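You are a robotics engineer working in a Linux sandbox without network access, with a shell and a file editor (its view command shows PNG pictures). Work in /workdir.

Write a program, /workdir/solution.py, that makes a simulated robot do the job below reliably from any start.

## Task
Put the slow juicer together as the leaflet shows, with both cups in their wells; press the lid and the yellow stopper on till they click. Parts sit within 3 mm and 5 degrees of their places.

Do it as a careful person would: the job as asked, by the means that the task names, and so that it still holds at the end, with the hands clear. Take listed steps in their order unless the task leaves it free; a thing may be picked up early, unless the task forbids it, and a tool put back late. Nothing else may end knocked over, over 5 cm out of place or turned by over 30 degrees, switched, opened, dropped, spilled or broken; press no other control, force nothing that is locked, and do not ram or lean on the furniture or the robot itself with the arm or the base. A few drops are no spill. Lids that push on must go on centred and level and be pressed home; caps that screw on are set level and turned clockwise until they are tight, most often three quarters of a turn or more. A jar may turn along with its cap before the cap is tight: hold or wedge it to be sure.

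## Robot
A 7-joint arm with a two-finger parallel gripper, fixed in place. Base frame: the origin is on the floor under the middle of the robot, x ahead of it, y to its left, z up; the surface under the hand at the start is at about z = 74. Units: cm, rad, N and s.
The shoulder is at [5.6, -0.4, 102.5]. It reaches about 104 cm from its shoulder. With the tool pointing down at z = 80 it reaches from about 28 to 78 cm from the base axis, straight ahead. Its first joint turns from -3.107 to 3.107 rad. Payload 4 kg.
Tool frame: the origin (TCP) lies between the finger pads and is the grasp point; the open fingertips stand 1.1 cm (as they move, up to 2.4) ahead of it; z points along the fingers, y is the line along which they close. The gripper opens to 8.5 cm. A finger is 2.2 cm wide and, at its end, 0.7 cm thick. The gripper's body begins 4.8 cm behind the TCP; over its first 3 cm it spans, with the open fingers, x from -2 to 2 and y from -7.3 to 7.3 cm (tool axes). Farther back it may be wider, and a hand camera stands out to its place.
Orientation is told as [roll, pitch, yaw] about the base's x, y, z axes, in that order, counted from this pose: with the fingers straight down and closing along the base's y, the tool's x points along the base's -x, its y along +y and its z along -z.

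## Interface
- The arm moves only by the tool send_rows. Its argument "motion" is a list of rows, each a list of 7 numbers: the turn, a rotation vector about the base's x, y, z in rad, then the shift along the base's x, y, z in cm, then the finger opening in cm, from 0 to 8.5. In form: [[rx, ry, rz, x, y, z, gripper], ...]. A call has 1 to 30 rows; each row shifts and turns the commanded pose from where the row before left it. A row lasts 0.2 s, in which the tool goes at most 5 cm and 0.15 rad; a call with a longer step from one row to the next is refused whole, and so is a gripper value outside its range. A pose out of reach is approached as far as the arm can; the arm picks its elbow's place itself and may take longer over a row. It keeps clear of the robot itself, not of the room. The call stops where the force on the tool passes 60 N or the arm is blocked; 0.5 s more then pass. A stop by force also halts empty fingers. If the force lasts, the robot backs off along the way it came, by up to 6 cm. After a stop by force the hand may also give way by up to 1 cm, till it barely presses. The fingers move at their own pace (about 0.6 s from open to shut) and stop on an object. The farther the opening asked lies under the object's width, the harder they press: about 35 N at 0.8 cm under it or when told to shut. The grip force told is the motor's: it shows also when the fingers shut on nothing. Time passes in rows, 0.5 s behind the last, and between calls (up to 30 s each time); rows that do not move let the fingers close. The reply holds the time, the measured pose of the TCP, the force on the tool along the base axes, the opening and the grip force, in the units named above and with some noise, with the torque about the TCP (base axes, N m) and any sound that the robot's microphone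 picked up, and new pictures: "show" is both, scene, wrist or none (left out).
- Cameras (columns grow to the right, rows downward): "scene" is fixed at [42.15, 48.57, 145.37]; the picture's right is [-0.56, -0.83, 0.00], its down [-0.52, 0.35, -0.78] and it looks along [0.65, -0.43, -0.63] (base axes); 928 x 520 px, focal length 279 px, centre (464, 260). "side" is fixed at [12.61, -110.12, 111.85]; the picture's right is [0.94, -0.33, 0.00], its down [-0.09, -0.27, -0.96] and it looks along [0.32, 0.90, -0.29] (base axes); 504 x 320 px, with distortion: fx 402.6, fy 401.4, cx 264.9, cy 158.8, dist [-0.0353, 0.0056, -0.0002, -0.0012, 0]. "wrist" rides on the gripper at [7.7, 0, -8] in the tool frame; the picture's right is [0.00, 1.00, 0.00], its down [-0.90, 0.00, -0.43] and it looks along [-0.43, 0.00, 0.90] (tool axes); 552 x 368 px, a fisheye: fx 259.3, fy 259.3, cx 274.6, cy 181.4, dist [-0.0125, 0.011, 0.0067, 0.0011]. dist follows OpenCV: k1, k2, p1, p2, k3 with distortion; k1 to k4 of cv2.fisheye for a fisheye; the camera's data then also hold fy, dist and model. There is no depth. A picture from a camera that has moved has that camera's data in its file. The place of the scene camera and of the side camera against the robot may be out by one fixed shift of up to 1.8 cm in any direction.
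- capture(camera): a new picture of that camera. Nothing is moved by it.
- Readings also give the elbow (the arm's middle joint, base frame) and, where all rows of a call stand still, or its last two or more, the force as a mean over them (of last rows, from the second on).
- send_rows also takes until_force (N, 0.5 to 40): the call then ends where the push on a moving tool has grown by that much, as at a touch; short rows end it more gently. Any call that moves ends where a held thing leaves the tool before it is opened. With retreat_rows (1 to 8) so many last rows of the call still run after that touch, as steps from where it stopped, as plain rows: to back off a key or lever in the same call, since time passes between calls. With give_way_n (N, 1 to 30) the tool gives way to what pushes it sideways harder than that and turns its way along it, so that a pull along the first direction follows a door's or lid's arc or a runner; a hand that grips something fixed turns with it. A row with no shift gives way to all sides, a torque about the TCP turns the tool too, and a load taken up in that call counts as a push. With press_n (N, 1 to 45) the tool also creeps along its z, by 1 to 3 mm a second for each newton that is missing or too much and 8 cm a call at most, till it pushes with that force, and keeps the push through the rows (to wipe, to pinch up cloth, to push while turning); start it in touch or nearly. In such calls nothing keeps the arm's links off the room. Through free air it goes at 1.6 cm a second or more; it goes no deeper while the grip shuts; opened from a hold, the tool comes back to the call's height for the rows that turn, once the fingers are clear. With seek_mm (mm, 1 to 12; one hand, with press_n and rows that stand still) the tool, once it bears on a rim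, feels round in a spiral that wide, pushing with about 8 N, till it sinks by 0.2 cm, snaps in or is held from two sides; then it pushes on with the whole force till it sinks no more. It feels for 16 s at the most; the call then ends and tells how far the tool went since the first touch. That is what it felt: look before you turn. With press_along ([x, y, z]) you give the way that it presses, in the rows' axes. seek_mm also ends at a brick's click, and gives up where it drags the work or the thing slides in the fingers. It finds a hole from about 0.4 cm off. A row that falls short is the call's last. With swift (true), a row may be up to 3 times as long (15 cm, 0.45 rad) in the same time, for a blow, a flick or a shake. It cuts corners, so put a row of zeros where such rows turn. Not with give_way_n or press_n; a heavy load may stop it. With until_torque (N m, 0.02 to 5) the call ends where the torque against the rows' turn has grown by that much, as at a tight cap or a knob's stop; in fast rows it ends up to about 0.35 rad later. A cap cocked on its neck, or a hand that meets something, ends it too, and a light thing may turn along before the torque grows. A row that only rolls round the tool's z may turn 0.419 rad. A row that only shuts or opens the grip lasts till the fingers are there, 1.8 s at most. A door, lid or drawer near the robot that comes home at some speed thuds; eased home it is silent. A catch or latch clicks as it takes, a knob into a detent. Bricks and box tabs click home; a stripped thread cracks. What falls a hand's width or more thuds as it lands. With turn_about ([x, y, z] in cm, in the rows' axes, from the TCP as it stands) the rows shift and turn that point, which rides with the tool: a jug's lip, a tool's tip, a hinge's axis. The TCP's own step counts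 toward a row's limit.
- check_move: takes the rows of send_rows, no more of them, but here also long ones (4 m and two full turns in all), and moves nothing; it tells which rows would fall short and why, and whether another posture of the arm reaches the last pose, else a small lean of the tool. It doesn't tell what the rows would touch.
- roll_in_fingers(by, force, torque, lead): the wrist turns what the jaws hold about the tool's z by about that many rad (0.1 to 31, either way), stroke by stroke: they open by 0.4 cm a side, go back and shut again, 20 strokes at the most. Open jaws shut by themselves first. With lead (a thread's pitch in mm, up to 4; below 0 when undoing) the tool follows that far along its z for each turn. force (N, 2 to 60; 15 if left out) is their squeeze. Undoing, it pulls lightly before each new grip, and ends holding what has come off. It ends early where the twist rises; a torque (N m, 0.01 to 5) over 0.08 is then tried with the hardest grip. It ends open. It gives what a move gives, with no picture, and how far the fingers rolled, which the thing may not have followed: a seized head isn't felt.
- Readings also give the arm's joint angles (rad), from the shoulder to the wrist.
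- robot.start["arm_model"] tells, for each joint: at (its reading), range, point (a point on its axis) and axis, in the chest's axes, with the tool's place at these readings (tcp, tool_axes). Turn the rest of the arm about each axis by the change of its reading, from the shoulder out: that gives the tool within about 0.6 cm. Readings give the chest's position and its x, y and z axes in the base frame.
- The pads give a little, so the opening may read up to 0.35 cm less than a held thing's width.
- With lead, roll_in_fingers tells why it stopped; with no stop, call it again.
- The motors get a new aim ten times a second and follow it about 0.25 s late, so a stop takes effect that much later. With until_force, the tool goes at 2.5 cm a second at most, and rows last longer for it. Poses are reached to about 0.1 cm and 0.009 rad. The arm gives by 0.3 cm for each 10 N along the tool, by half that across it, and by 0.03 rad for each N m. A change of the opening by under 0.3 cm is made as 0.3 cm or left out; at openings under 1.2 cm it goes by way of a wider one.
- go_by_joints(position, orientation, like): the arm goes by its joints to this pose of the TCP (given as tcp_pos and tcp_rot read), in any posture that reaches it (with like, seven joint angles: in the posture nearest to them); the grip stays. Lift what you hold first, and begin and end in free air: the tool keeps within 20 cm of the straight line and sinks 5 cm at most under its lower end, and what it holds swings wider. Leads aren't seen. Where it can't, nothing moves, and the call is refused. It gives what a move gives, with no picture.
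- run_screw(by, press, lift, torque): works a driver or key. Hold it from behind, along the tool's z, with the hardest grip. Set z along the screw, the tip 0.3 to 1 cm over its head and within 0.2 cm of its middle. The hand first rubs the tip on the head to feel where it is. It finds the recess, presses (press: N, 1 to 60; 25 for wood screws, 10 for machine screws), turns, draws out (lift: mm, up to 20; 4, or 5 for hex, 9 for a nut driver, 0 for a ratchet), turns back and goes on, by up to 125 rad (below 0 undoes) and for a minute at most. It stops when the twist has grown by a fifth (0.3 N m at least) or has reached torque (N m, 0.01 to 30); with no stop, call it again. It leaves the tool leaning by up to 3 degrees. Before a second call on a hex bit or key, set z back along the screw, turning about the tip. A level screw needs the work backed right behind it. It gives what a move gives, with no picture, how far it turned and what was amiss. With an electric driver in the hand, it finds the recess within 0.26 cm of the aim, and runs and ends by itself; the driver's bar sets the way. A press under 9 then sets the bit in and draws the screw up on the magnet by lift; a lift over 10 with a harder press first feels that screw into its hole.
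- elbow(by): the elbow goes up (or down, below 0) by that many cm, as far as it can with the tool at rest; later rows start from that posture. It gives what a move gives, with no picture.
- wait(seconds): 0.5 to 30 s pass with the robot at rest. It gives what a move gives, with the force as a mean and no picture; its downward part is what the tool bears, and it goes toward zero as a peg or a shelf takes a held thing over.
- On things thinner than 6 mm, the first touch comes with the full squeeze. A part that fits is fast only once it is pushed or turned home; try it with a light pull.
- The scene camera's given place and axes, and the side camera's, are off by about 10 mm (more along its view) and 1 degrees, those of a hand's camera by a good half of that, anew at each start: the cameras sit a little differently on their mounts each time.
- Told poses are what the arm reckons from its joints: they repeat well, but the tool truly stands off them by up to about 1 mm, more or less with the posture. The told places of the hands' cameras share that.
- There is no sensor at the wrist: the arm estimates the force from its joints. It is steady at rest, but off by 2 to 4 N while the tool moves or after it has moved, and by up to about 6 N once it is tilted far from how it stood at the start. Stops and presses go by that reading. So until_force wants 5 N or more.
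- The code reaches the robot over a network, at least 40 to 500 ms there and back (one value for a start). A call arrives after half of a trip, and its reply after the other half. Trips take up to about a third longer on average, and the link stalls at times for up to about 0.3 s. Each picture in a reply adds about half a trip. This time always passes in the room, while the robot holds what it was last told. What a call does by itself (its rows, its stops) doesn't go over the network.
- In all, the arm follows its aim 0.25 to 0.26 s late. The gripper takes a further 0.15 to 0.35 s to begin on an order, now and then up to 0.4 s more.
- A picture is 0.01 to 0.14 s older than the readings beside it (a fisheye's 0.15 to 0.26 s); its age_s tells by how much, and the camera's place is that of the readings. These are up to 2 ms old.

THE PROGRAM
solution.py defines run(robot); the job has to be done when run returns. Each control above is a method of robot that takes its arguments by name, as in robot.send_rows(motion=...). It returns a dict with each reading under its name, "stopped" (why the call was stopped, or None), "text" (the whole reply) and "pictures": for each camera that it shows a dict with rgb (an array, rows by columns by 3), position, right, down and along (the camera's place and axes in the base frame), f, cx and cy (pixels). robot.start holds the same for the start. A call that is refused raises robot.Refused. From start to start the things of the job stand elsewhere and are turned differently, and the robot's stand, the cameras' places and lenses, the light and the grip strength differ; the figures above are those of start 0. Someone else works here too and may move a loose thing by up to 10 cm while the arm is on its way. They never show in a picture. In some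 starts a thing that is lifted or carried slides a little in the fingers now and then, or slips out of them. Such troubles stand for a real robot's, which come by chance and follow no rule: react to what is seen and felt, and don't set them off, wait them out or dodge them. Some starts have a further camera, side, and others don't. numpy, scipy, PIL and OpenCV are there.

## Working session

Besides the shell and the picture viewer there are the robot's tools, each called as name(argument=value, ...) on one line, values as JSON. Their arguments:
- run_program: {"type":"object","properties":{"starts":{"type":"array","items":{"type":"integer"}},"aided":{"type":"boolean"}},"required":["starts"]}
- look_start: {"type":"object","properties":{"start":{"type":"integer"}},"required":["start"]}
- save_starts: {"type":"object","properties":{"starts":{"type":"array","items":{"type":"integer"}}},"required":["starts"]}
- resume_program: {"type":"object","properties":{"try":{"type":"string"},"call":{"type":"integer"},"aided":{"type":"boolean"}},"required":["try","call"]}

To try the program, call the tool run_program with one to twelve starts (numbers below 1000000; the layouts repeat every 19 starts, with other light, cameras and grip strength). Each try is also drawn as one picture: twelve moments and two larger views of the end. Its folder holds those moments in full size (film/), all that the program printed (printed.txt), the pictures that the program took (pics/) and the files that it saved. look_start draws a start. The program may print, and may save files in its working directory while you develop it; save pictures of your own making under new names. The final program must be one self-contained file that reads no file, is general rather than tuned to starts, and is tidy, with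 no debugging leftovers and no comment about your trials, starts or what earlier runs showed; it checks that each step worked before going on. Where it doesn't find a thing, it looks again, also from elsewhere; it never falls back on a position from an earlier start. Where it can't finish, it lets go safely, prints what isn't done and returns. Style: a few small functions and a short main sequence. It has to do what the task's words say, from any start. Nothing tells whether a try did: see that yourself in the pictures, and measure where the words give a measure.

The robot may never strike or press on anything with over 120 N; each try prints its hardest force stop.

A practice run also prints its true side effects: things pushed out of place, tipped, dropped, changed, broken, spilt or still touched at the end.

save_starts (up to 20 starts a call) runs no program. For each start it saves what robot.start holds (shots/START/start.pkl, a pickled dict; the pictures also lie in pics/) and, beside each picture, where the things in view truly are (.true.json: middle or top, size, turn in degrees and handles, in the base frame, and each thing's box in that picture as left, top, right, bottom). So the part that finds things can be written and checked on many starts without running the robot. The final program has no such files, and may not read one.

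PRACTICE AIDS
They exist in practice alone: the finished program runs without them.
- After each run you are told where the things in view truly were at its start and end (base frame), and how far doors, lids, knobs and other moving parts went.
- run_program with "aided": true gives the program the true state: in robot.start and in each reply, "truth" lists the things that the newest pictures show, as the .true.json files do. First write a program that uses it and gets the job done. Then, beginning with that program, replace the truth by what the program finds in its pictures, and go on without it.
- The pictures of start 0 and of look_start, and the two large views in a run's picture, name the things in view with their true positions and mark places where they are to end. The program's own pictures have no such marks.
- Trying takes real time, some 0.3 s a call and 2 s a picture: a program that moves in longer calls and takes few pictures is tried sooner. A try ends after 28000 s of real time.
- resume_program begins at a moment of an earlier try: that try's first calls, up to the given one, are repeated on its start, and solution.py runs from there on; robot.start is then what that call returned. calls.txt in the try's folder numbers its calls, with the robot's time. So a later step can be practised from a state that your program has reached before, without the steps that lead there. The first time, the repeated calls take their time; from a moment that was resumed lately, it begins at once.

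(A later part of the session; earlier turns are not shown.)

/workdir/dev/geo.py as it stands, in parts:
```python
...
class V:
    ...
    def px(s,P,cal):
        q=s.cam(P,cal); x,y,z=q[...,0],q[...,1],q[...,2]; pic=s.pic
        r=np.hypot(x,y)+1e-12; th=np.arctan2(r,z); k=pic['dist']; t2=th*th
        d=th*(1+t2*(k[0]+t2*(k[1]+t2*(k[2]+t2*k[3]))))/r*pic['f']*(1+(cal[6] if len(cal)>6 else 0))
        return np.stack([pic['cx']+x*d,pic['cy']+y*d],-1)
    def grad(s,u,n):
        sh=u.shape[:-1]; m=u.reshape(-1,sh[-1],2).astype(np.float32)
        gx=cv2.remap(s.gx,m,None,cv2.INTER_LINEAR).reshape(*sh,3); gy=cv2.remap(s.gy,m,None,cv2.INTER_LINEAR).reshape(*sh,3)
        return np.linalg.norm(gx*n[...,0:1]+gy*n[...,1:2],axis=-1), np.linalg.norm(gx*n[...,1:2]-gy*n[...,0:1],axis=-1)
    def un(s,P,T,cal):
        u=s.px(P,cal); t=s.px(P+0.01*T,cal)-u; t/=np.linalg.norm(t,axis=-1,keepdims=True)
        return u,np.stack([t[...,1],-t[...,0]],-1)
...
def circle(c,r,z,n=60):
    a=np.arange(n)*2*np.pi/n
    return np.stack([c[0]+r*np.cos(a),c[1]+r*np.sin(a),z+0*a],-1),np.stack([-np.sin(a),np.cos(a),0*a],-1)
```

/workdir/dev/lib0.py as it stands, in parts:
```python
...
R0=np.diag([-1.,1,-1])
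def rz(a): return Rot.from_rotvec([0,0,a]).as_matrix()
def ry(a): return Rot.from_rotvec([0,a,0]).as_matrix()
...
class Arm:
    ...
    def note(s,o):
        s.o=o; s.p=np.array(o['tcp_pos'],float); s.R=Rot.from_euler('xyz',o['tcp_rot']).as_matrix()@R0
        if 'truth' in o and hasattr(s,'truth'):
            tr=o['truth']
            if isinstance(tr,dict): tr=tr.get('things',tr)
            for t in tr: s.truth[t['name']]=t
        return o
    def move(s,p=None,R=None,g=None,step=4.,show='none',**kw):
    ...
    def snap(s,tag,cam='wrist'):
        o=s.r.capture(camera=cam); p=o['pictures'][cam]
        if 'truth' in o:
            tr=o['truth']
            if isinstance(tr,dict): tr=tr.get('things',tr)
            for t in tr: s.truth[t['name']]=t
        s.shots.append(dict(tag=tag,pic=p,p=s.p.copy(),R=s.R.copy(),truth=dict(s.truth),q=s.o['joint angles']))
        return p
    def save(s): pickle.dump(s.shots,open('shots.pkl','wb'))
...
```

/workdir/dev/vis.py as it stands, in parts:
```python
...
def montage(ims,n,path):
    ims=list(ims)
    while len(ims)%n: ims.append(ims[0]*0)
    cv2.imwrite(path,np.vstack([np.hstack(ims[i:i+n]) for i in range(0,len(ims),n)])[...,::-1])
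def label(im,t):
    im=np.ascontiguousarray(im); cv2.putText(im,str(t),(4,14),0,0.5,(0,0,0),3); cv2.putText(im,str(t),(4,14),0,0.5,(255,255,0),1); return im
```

```bash
cd /workdir; cat > dev/prof.py <<'E'
import sys; sys.path.insert(0,'dev')
from geo import *; from vis import *
from scipy.ndimage import maximum_filter
S=pickle.load(open('runs/004_start4/shots.pkl','rb')); VV=[V(s['pic']) for s in S]
cal=np.load('dev/cal4.npy')
C={'motor':([42.4,-23],7,15),'wellA':([42.4+9.8*.9962,-23+9.8*.0872],4,3),'wellB':([42.4-9.8*.9962,-23-9.8*.0872],4,3),'bowl':([53.8,8.6],7,8),'wiper':([40.8,-0.7],6,8),'hopper':([42.3,13.3],5,6),'pulp':([45.3,29.1],4,9),
       'stopper':([33.8,-41],2,4),'seal':([42.3,-41.35],3,3),'strainer':([54.95,-45.6],5.5,8.5),'lid':([52.7,-58.2],7,9),'auger':([42,-50.3],4,9),'pusher':([33.5,-49],3,9.5),'juice':([33.1,-60.5],4,9)}
ims=[]
for n,(c,R,H) in C.items():
    r=np.arange(.3,R,.025); z=np.arange(73.6,74+H,.025); a=np.arange(48)*np.pi/24
    acc=0; cnt=0
    for i,s in enumerate(S):
        if s['tag']!=n and not (n=='motor' and 'well' in s['tag']): continue
        P=np.stack(np.broadcast_arrays(c[0]+r[None,:,None]*np.cos(a),c[1]+r[None,:,None]*np.sin(a),z[:,None,None]),-1)
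        T=np.stack([-np.sin(a),np.cos(a),0*a],-1)
        u,nn=VV[i].un(P,T,cal); u=u.reshape(len(z),-1,2); nn=nn.reshape(len(z),-1,2)
        g,h=VV[i].grad(u,nn); g=np.maximum(g-1.5*h,0); acc=acc+np.sqrt(g).reshape(len(z),len(r),-1).mean(-1); cnt+=1
    acc/=cnt
    pk=np.argwhere((acc==maximum_filter(acc,(21,9)))&(acc>0.04)); pk=sorted(pk,key=lambda k:-acc[tuple(k)])[:14]
    print(n,' '.join('(%.2f,%.2f|%.0f)'%(r[j],z[i],acc[i,j]*1000) for i,j in pk))
    im=np.zeros((620,290),np.uint8); A=np.clip((acc-0.02)/(acc.max()-0.02),0,1)**1.2*255; im[-len(z):,:len(r)]=A[::-1]
    ims.append(label(cv2.applyColorMap(im,cv2.COLORMAP_INFERNO)[...,::-1],n))
montage(ims,7,'/tmp/a.png')
E
python3 dev/prof.py
```

```text
motor (5.28,83.85|224) (0.33,87.75|139) (0.48,83.85|117) (5.88,79.35|111) (5.93,75.00|109) (6.03,79.65|106) (6.08,78.98|106) (5.88,78.65|104) (5.88,81.23|90) (6.08,76.33|85) (6.45,82.18|82) (6.20,77.13|81) (6.25,78.00|79) (5.90,77.35|78)
wellA (3.10,74.00|224) (2.68,74.68|223) (2.80,75.23|222) (3.03,74.80|222) (2.88,74.35|220) (1.25,77.00|85)
wellB (2.83,74.68|307) (2.98,75.15|299) (2.65,75.03|293) (2.65,75.65|277) (2.15,76.43|104) (1.53,76.83|87) (3.73,76.40|86)
bowl (0.43,76.63|198) (5.58,80.15|196) (0.75,76.53|182) (5.93,80.40|142) (0.75,75.70|128) (5.70,75.35|117) (0.45,75.13|115) (1.13,76.65|115) (5.10,76.05|108) (0.33,74.78|107) (5.35,75.78|104) (0.43,74.18|103) (4.73,76.38|103) (4.48,76.85|97)
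wiper (4.58,80.13|299) (4.48,74.63|253) (4.95,80.15|246) (4.58,75.10|242) (4.63,78.93|236) (4.30,75.45|211) (4.80,74.13|209) (5.30,75.10|182) (4.23,80.48|174) (4.33,76.33|143) (3.83,75.65|138) (3.50,76.63|134) (4.03,76.73|132) (5.80,77.63|122)
hopper (4.33,77.95|281) (2.23,76.18|237) (1.65,76.15|230) (4.03,77.98|210) (1.80,75.10|162) (2.45,74.20|137) (2.10,77.15|132) (1.35,75.38|116) (1.18,74.95|112) (4.80,75.33|93) (4.53,75.90|92) (1.58,77.18|92) (3.00,73.83|85) (1.18,76.25|83)
pulp (2.83,81.93|303) (2.53,81.95|300) (2.45,74.08|142) (1.93,82.95|94) (3.55,81.10|85) (3.45,77.90|81) (3.10,79.85|73) (0.98,82.73|69) (3.30,79.15|69) (1.65,79.20|64) (1.50,79.35|64) (3.80,77.23|62) (0.33,80.10|62) (3.18,76.75|62)
stopper (1.08,76.33|279) (1.18,74.55|198) (0.38,73.73|61) (0.48,75.05|58) (0.30,74.65|56) (1.53,77.28|44)
seal (1.85,75.43|298) (1.03,75.35|295) (0.95,74.73|229) (1.28,73.93|143) (1.40,76.18|129) (1.00,76.75|126) (0.48,76.35|87) (0.53,75.55|81) (0.40,74.15|78) (2.38,75.88|66) (2.30,76.48|62)
strainer (4.48,81.20|339) (2.95,74.33|203) (3.18,74.68|179) (3.98,79.58|177) (3.98,81.23|172) (2.93,75.23|160) (4.33,79.13|158) (4.48,79.63|116) (1.85,76.93|96) (3.30,82.35|96) (3.20,80.53|85) (1.60,82.48|76) (1.58,76.78|75) (0.53,78.50|72)
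lid (1.65,82.13|337) (2.15,82.13|204) (5.73,79.03|196) (6.30,75.75|176) (6.35,74.80|170) (6.20,78.43|134) (6.60,78.03|132) (0.60,80.33|127) (5.78,75.93|124) (2.23,79.20|122) (5.85,76.80|117) (6.05,77.65|115) (0.80,80.60|110) (5.83,77.93|103)
auger (1.53,81.63|260) (2.68,79.05|179) (1.95,81.00|148) (2.83,76.93|126) (2.68,74.63|124) (2.83,75.45|109) (0.65,82.70|101) (2.75,80.05|93) (2.48,75.98|81) (3.30,77.30|77) (3.35,79.28|75) (1.18,81.35|71) (3.68,78.80|70) (2.03,81.95|69)
pusher (1.25,82.35|167) (2.08,79.18|154) (1.33,79.70|102) (1.55,74.75|88) (0.50,83.25|76) (1.33,80.68|75) (1.90,80.15|70) (2.30,75.38|70) (1.28,81.53|69) (0.30,83.50|66) (1.83,81.55|63) (2.23,76.85|63) (1.25,73.73|58) (1.48,78.63|57)
juice (2.55,82.33|262) (2.70,82.53|231) (2.85,82.38|221) (2.55,74.43|106) (2.65,74.95|86) (2.28,80.85|79) (2.83,80.85|78) (3.73,81.03|77) (2.83,79.98|76) (2.78,79.00|73) (3.98,80.73|68) (2.30,74.98|67) (1.43,79.88|61) (2.78,77.58|61)
```

View /tmp/a.png

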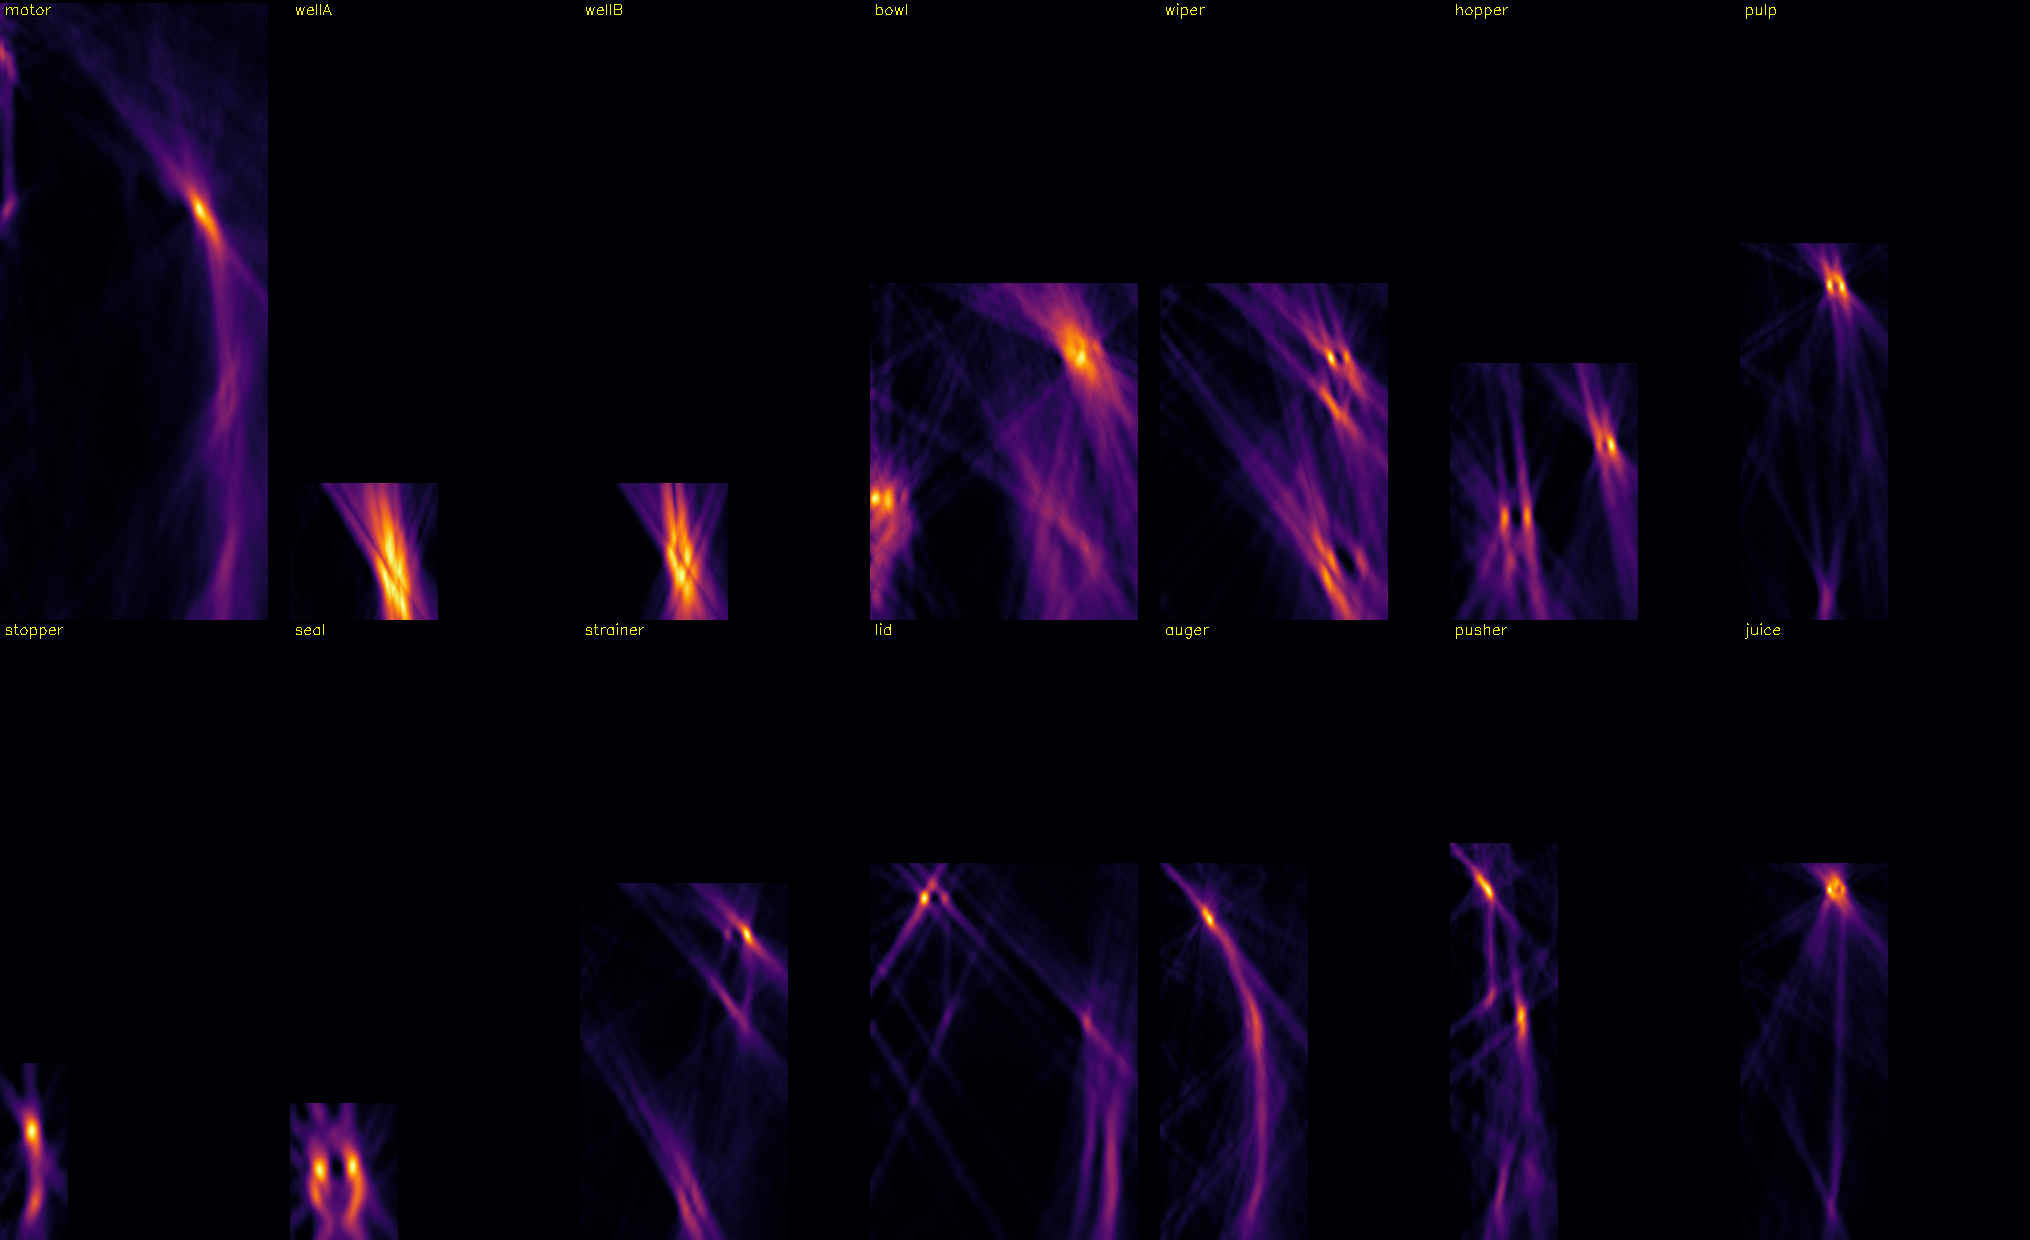

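```bash
cd /workdir; cat > dev/rect1.py <<'E'
import sys; sys.path.insert(0,'dev')
from geo import *; from vis import *
S=pickle.load(open('runs/004_start4/shots.pkl','rb')); VV=[V(s['pic']) for s in S]
cal=np.load('dev/cal4.npy')
def rc(i,c,yaw,z,w,h,s,grid=True):
    a=(np.arange(int(w*s))-w*s/2+.5)/s; b=-(np.arange(int(h*s))-h*s/2+.5)/s; y=np.radians(yaw)
    P=np.r_[c,z]+a[None,:,None]*np.array([np.cos(y),np.sin(y),0])+b[:,None,None]*np.array([-np.sin(y),np.cos(y),0])
    m=VV[i].px(P,cal).astype(np.float32); im=cv2.remap(S[i]['pic']['rgb'],m,None,cv2.INTER_CUBIC)
    im=((im/255.)**0.7*255).astype(np.uint8)
    for x in range(-int(w/2),int(w/2)+1):
        for yy in range(-int(h/2),int(h/2)+1): cv2.circle(im,(int(w*s/2+x*s),int(h*s/2+yy*s)),2 if x%5==0 and yy%5==0 else 0,(0,255,255) if x%5 or yy%5 else (0,0,255),-1)
    return label(im,f'{i} z={z}')
if __name__=='__main__':
    m=[42.4,-23]; b=[53.8,8.6]
    montage([rc(3,m,-175,74.6,30,15,30),rc(6,m,-175,75.1,30,15,30),rc(10,m,-175,75.1,30,15,30),rc(1,m,-175,84.4,30,15,30),rc(5,m,-175,84.4,30,15,30),rc(3,m,-175,84.4,30,15,30)],2,'/tmp/a.png')
    montage([rc(13,b,-90,80.4,22,14,40),rc(14,b,-90,80.4,22,14,40),rc(15,b,-90,77.4,22,14,40),rc(17,b,-90,77.4,22,14,40),rc(16,b,-90,77.4,22,14,40),rc(13,b,-90,77.4,22,14,40)],2,'/tmp/b.png')
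E
python3 dev/rect1.py
```

```text
(no output)
```

View /tmp/a.png

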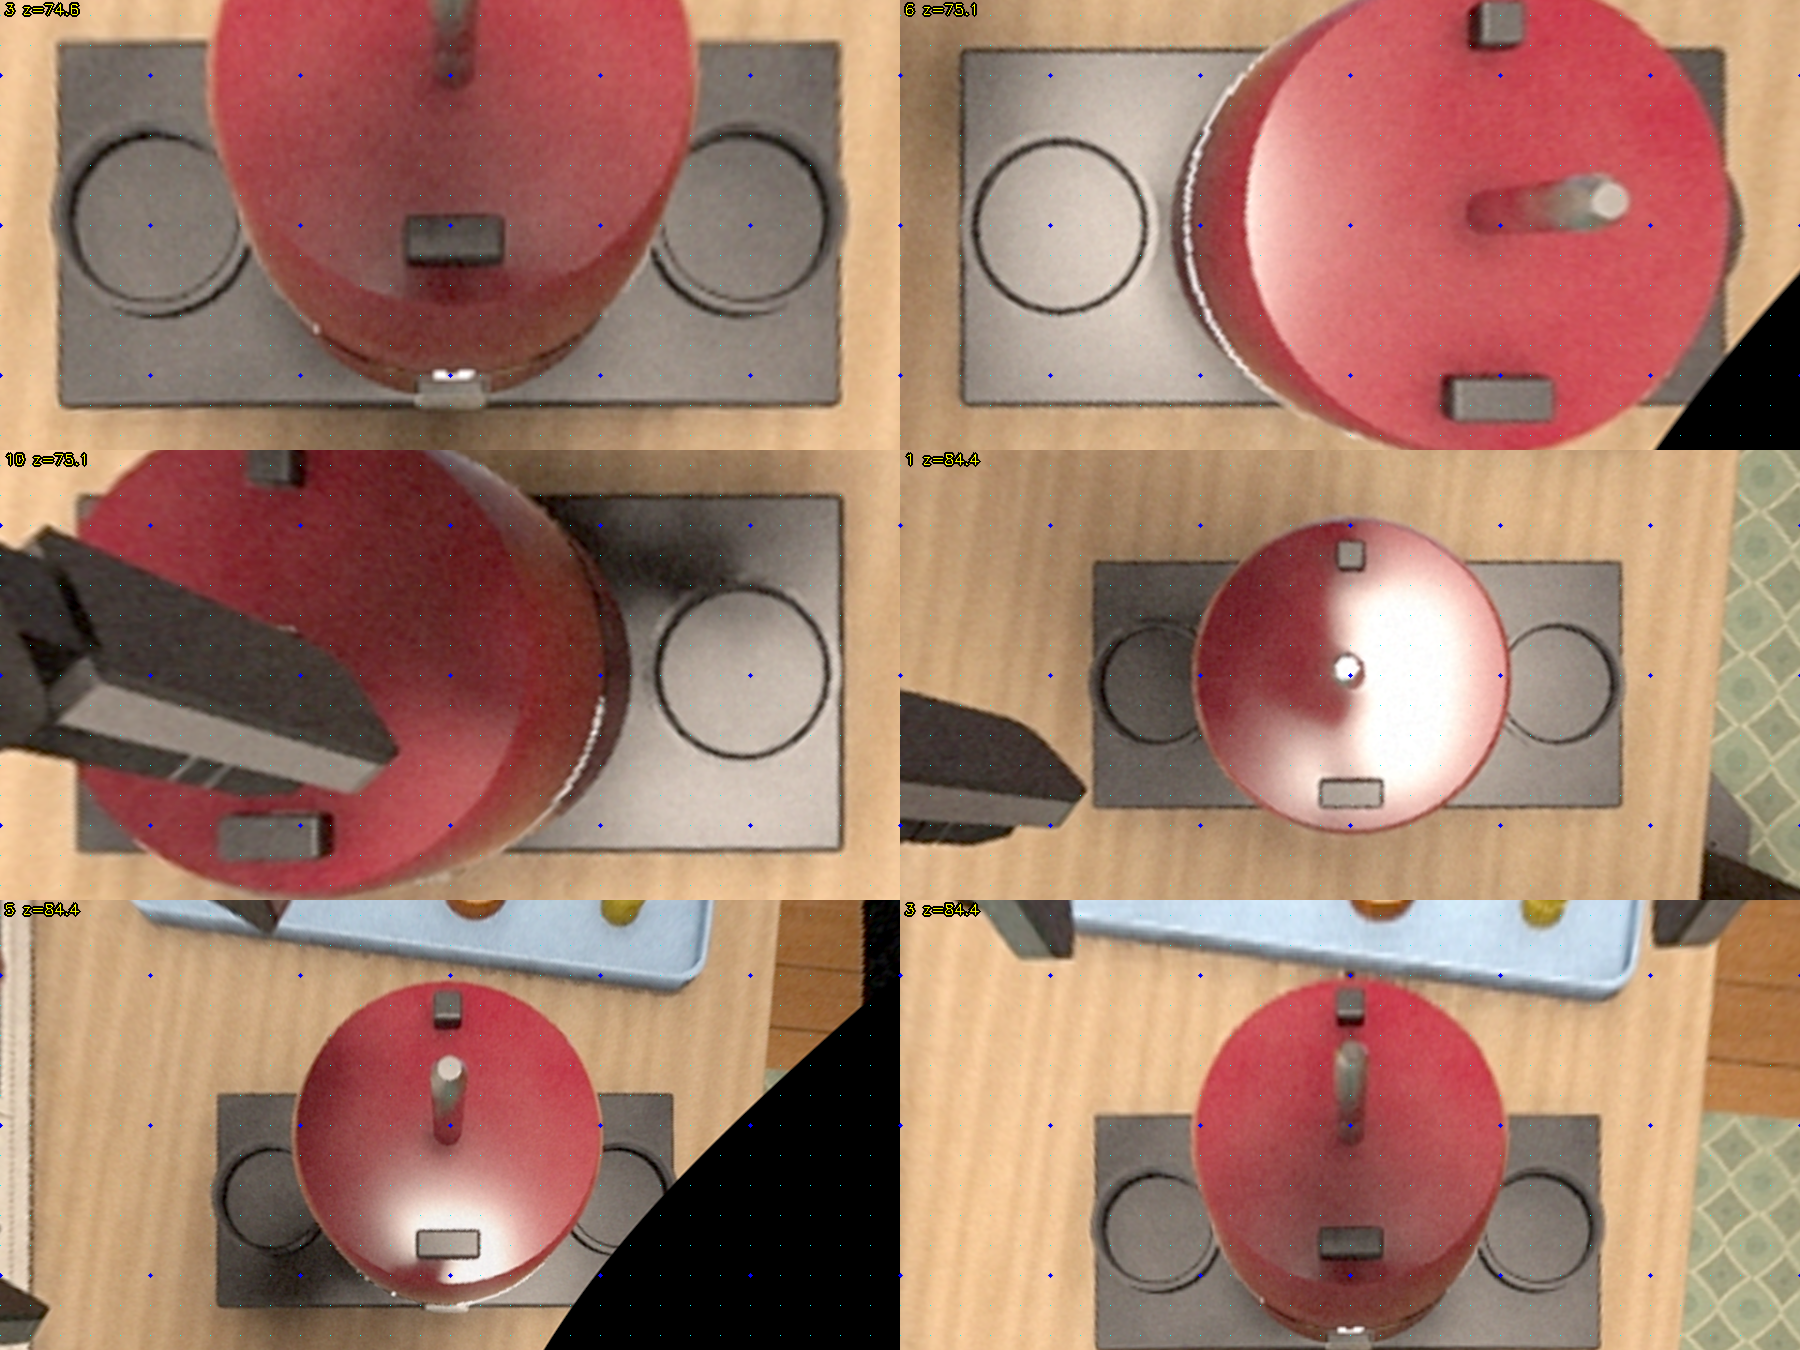

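View /tmp/b.png

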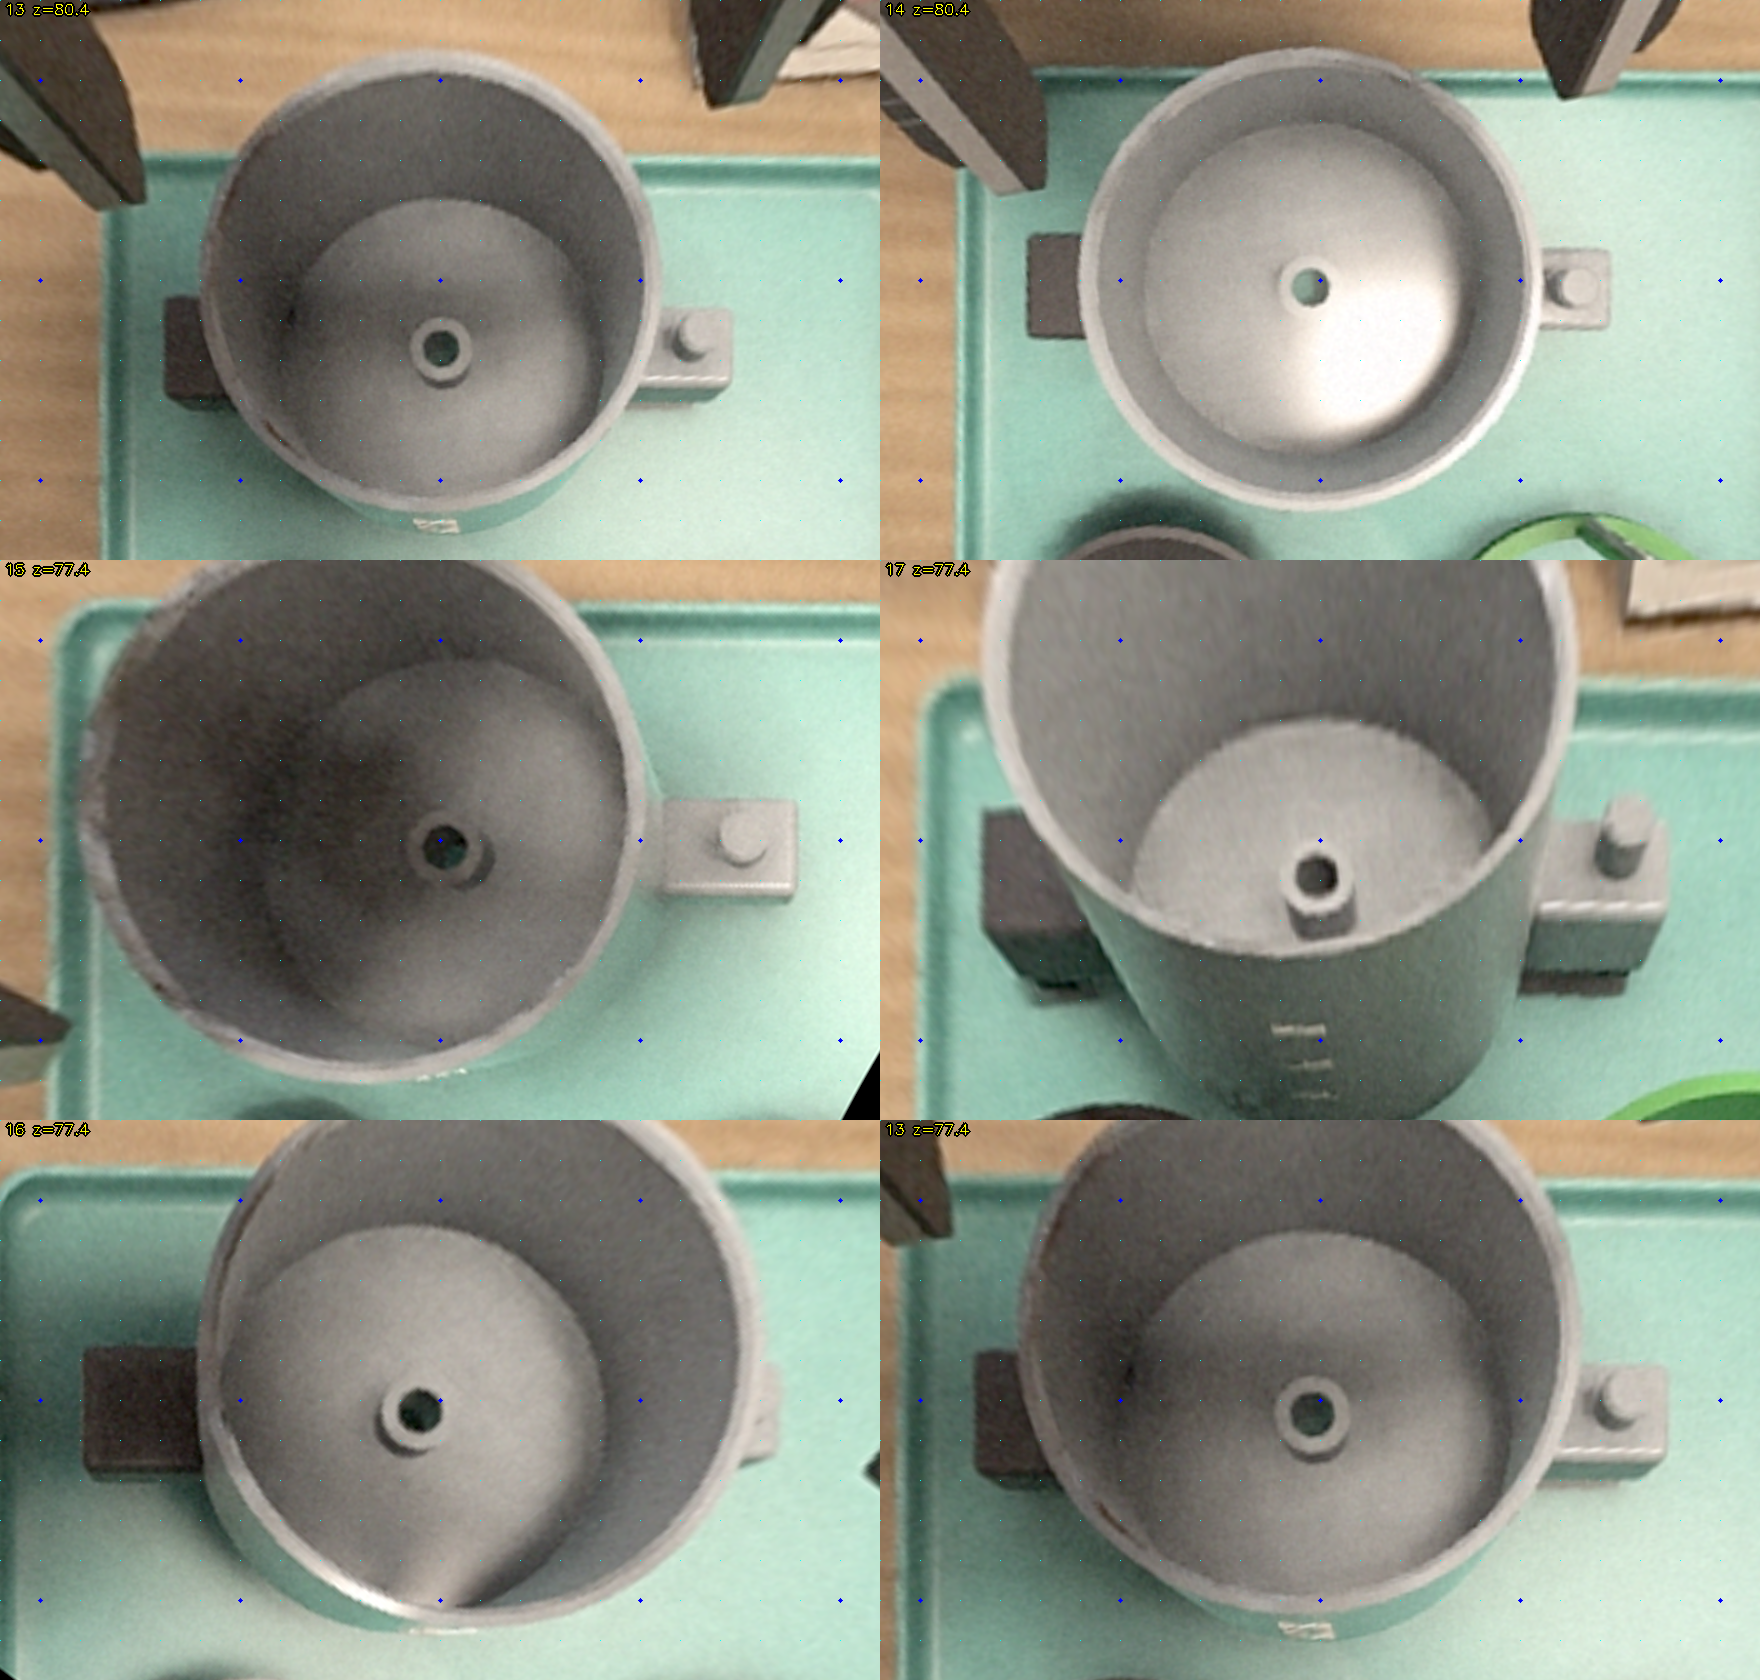

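```bash
cd /workdir; cat dev/lib0.py > solution.py; cat >> solution.py <<'E'
def run(robot):
    a=Arm(robot)
    def pr(t,o): print(t,o['t'],o['tcp_pos'],o['tcp_rot'],o['joint angles'],o['contact_force'],o['gripper_width'],o['gripper_force'],o['stopped'])
    o=a.note(robot.go_by_joints(position=[45,0,105],orientation=[0,0,np.pi],like=[0,0.3,0,1.5,0,1.3,0])); pr('gbj',o); print(o['text'])
    g=8.5
    for r in ([0]*6,[0]*6,[0,0,0,.05,0,0],[0,0,0,.05,0,0],[0,0,0,.05,0,0],[0,0,0,-.05,0,0],[0,0,0,-.05,0,0],[0,0,0,0,.1,0],[0,0,0,0,.1,0],[0,0,0,0,-.1,0],[0,0,0,0,-.1,0],[0,0,0,0,0,-.1],[0,0,0,0,0,-.1],[0,0,0,0,0,.1],[0,0,0,0,0,.1],[0,0,0,0,0,-4],[0]*6,[0,0,0,4,0,0],[0]*6,[0,0,0,0,4,0],[0]*6,[0,0,0,-4,0,0],[0]*6,[0,0,0,0,0,-4],[0]*6,[0.005,0,0,0,0,0],[0.005,0,0,0,0,0],[-0.01,0,0,0,0,0]):
        pr(r,a.note(robot.send_rows(motion=[r+[g]])))
    print(robot.check_move(motion=[[0,0,0,45,0,-17,8.5]]))
    a.move([50,-10,100],rz(np.pi)@R0); a.snap('side','side'); a.snap('scene','scene')
    a.move([50,-10,100],rz(np.pi/2)@R0); a.snap('side','side'); a.snap('scene','scene'); pr('q',a.o)
    a.move([56,-16,95],rz(0.6)@ry(-0.5)@R0); pr('q',a.o)
    for g in (8.5,7,5.7,4.3,3.0,2.0,1.0,0):
        pr(g,a.move(g=g)); pr(g,a.note(robot.wait(seconds=0.5))); a.snap('g%.2f'%a.o['gripper_width'])
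    a.move([50,-10,100],rz(np.pi)@R0,g=3); pr('q',a.o)
    a.move([58,-10,78],rz(np.pi/2)@R0,g=3); pr('q',a.o)
    o=a.move([58,-10,74],until_force=6); pr('touch',o); print(o['text'])
    pr('zero',a.move()); pr('zero',a.move())
    pr('up',a.move(a.p+[0,0,2],g=0)); pr('w',a.note(robot.wait(seconds=1)))
    o=a.move([58,-10,74],until_force=6,step=0.1); pr('touch',o); print(o['text'])
    pr('zero',a.move()); pr('up',a.move(a.p+[0,0,3],g=8.5)); pr('w',a.note(robot.wait(seconds=1)))
    a.move([60,-6,78],g=5.7);pr('w',a.note(robot.wait(seconds=1)))
    a.move(a.p+[0,0,20])
    a.save()
E
sed -i 's/\[58,-10,/[55,-10,/g; s/\[60,-6,78\]/[55,-10,78]/' solution.py
```

```text
(no output)
```

run_program(starts=[4])

```text
start 4: the program ran to its end; ended at 91 s after 75 calls; force stops 0; side effects: none; picture: runs/005_start4/film.png
truly, at the start (base frame, cm): juicer motor middle [42.4, -23.0, 80.9], turned -175.0 degrees; juice cup middle [33.1, -60.5, 78.4], turned -92.0 degrees; pulp cup middle [45.3, 29.1, 78.0], turned -119.0 degrees; juicer bowl middle [53.8, 8.6, 77.4], turned -90.0 degrees; seal ring middle [42.3, -41.4, 74.9], turned -92.0 degrees; wiper frame middle [40.8, -0.7, 77.3], turned -90.0 degrees; strainer middle [54.9, -45.6, 77.8], turned 81.0 degrees; auger middle [42.0, -50.3, 78.1], turned -92.0 degrees; hopper middle [42.3, 13.3, 76.2], turned -90.0 degrees; pusher middle [33.5, -49.0, 78.5], turned -92.0 degrees; juicer lid middle [52.7, -58.2, 78.3], turned -92.0 degrees; spout stopper middle [33.8, -41.0, 75.4], turned -92.0 degrees; teal draining tray middle [44.8, 6.3, 74.6], turned -90.0 degrees; juicer leaflet middle [75.9, -20.4, 87.3], turned -85.0 degrees
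truly, at the end (base frame, cm): juicer motor middle [42.4, -23.0, 80.9], turned -175.0 degrees; juice cup middle [33.1, -60.5, 78.4], turned -92.0 degrees; pulp cup middle [45.3, 29.1, 78.0], turned -119.0 degrees; juicer bowl middle [53.8, 8.6, 77.4], turned -90.0 degrees; seal ring middle [42.3, -41.4, 74.9], turned -92.0 degrees; wiper frame middle [40.8, -0.7, 77.3], turned -90.0 degrees; strainer middle [54.9, -45.6, 77.8], turned 81.0 degrees; auger middle [42.0, -50.3, 78.1], turned -92.0 degrees; hopper middle [42.3, 13.3, 76.2], turned -90.0 degrees; pusher middle [33.5, -49.0, 78.5], turned -92.0 degrees; juicer lid middle [52.7, -58.2, 78.3], turned -92.0 degrees; spout stopper middle [33.8, -41.0, 75.4], turned -92.0 degrees; juicer leaflet middle [75.9, -20.4, 87.3], turned -85.0 degrees; teal draining tray middle [44.8, 6.3, 74.6], turned -90.0 degrees
, 0.813, 0.291, 1.667, -0.326, 0.714, -1.096]
elbow: [36.7, -1.3, 131.3]
joints allow a turn about the tool's z of: [2.618, -5.236]
chest position: [-0.02, 0.02, 102.49]
chest axes: [[1.0, 0.0, 0.0], [0.0, 1.0, 0.0], [0.0, 0.0, 1.0]]
stopped in row 1: the force on the tool changed by as much as was asked; the commanded pose now lies on the row's line, as far along as the tool got
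zero 73.0 [54.98, -10.0, 76.35] [0.002, -0.002, 1.568] [-0.024, 0.813, 0.291, 1.665, -0.326, 0.714, -1.096] [-0.3, 1.9, 0.9] 3.0 0.1 None
zero 74.0 [54.98, -10.0, 76.35] [0.002, -0.002, 1.568] [-0.024, 0.813, 0.291, 1.665, -0.326, 0.714, -1.096] [-0.3, 1.7, 0.8] 3.0 0.0 None
up 75.3 [54.96, -9.92, 78.3] [0.002, -0.002, 1.568] [-0.012, 0.778, 0.305, 1.66, -0.316, 0.756, -1.108] [-0.4, 0.1, -0.4] 0.0 29.1 None
w 77.0 [54.96, -9.92, 78.3] [0.002, -0.002, 1.568] [-0.012, 0.778, 0.305, 1.66, -0.314, 0.756, -1.108] [-0.3, 0.3, -0.5] 0.0 28.5 None
STOP stopped in row 23: the force on the tool changed by as much as was asked; the commanded pose now lies on the row's line, as far along as the tool got
touch 82.3 [55.01, -9.92, 76.4] [0.002, -0.002, 1.568] [-0.021, 0.813, 0.293, 1.665, -0.328, 0.714, -1.096] [0.5, -1.1, 1.5] 0.0 28.9 stopped in row 23: the force on the tool changed by as much as was asked; the commanded pose now lies on the row's line, as far along as the tool got
t: 82.3
tcp_pos: [55.01, -9.92, 76.4]
tcp_rot: [0.002, -0.002, 1.568]
contact_force: [0.5, -1.1, 1.5]
wrist_torque: [0.18, 0.0, -0.09]
gripper_width: 0.0
gripper_force: 28.9
joint angles: [-0.021, 0.813, 0.293, 1.665, -0.328, 0.714, -1.096]
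elbow: [36.7, -1.19, 131.29]
joints allow a turn about the tool's z of: [2.618, -5.236]
chest position: [-0.02, 0.02, 102.49]
chest axes: [[1.0, 0.0, 0.0], [0.0, 1.0, 0.0], [0.0, 0.0, 1.0]]
stopped in row 23: the force on the tool changed by as much as was asked; the commanded pose now lies on the row's line, as far along as the tool got
zero 83.2 [55.01, -9.92, 76.4] [0.002, -0.002, 1.568] [-0.021, 0.813, 0.293, 1.667, -0.328, 0.714, -1.096] [0.2, -1.1, 1.2] 0.0 28.8 None
up 84.5 [54.97, -9.97, 79.43] [-0.002, -0.004, 1.571] [-0.01, 0.757, 0.312, 1.656, -0.311, 0.777, -1.107] [-1.6, 0.8, -0.2] 8.51 0.0 None
w 86.1 [54.96, -9.96, 79.41] [-0.002, -0.004, 1.571] [-0.01, 0.757, 0.312, 1.656, -0.311, 0.777, -1.107] [-1.5, 0.7, -0.1] 8.51 0.1 None
w 89.1 [54.96, -10.0, 77.97] [-0.002, -0.004, 1.571] [-0.017, 0.782, 0.304, 1.663, -0.321, 0.744, -1.096] [-0.1, 1.9, 0.6] 5.72 0.0 None
```

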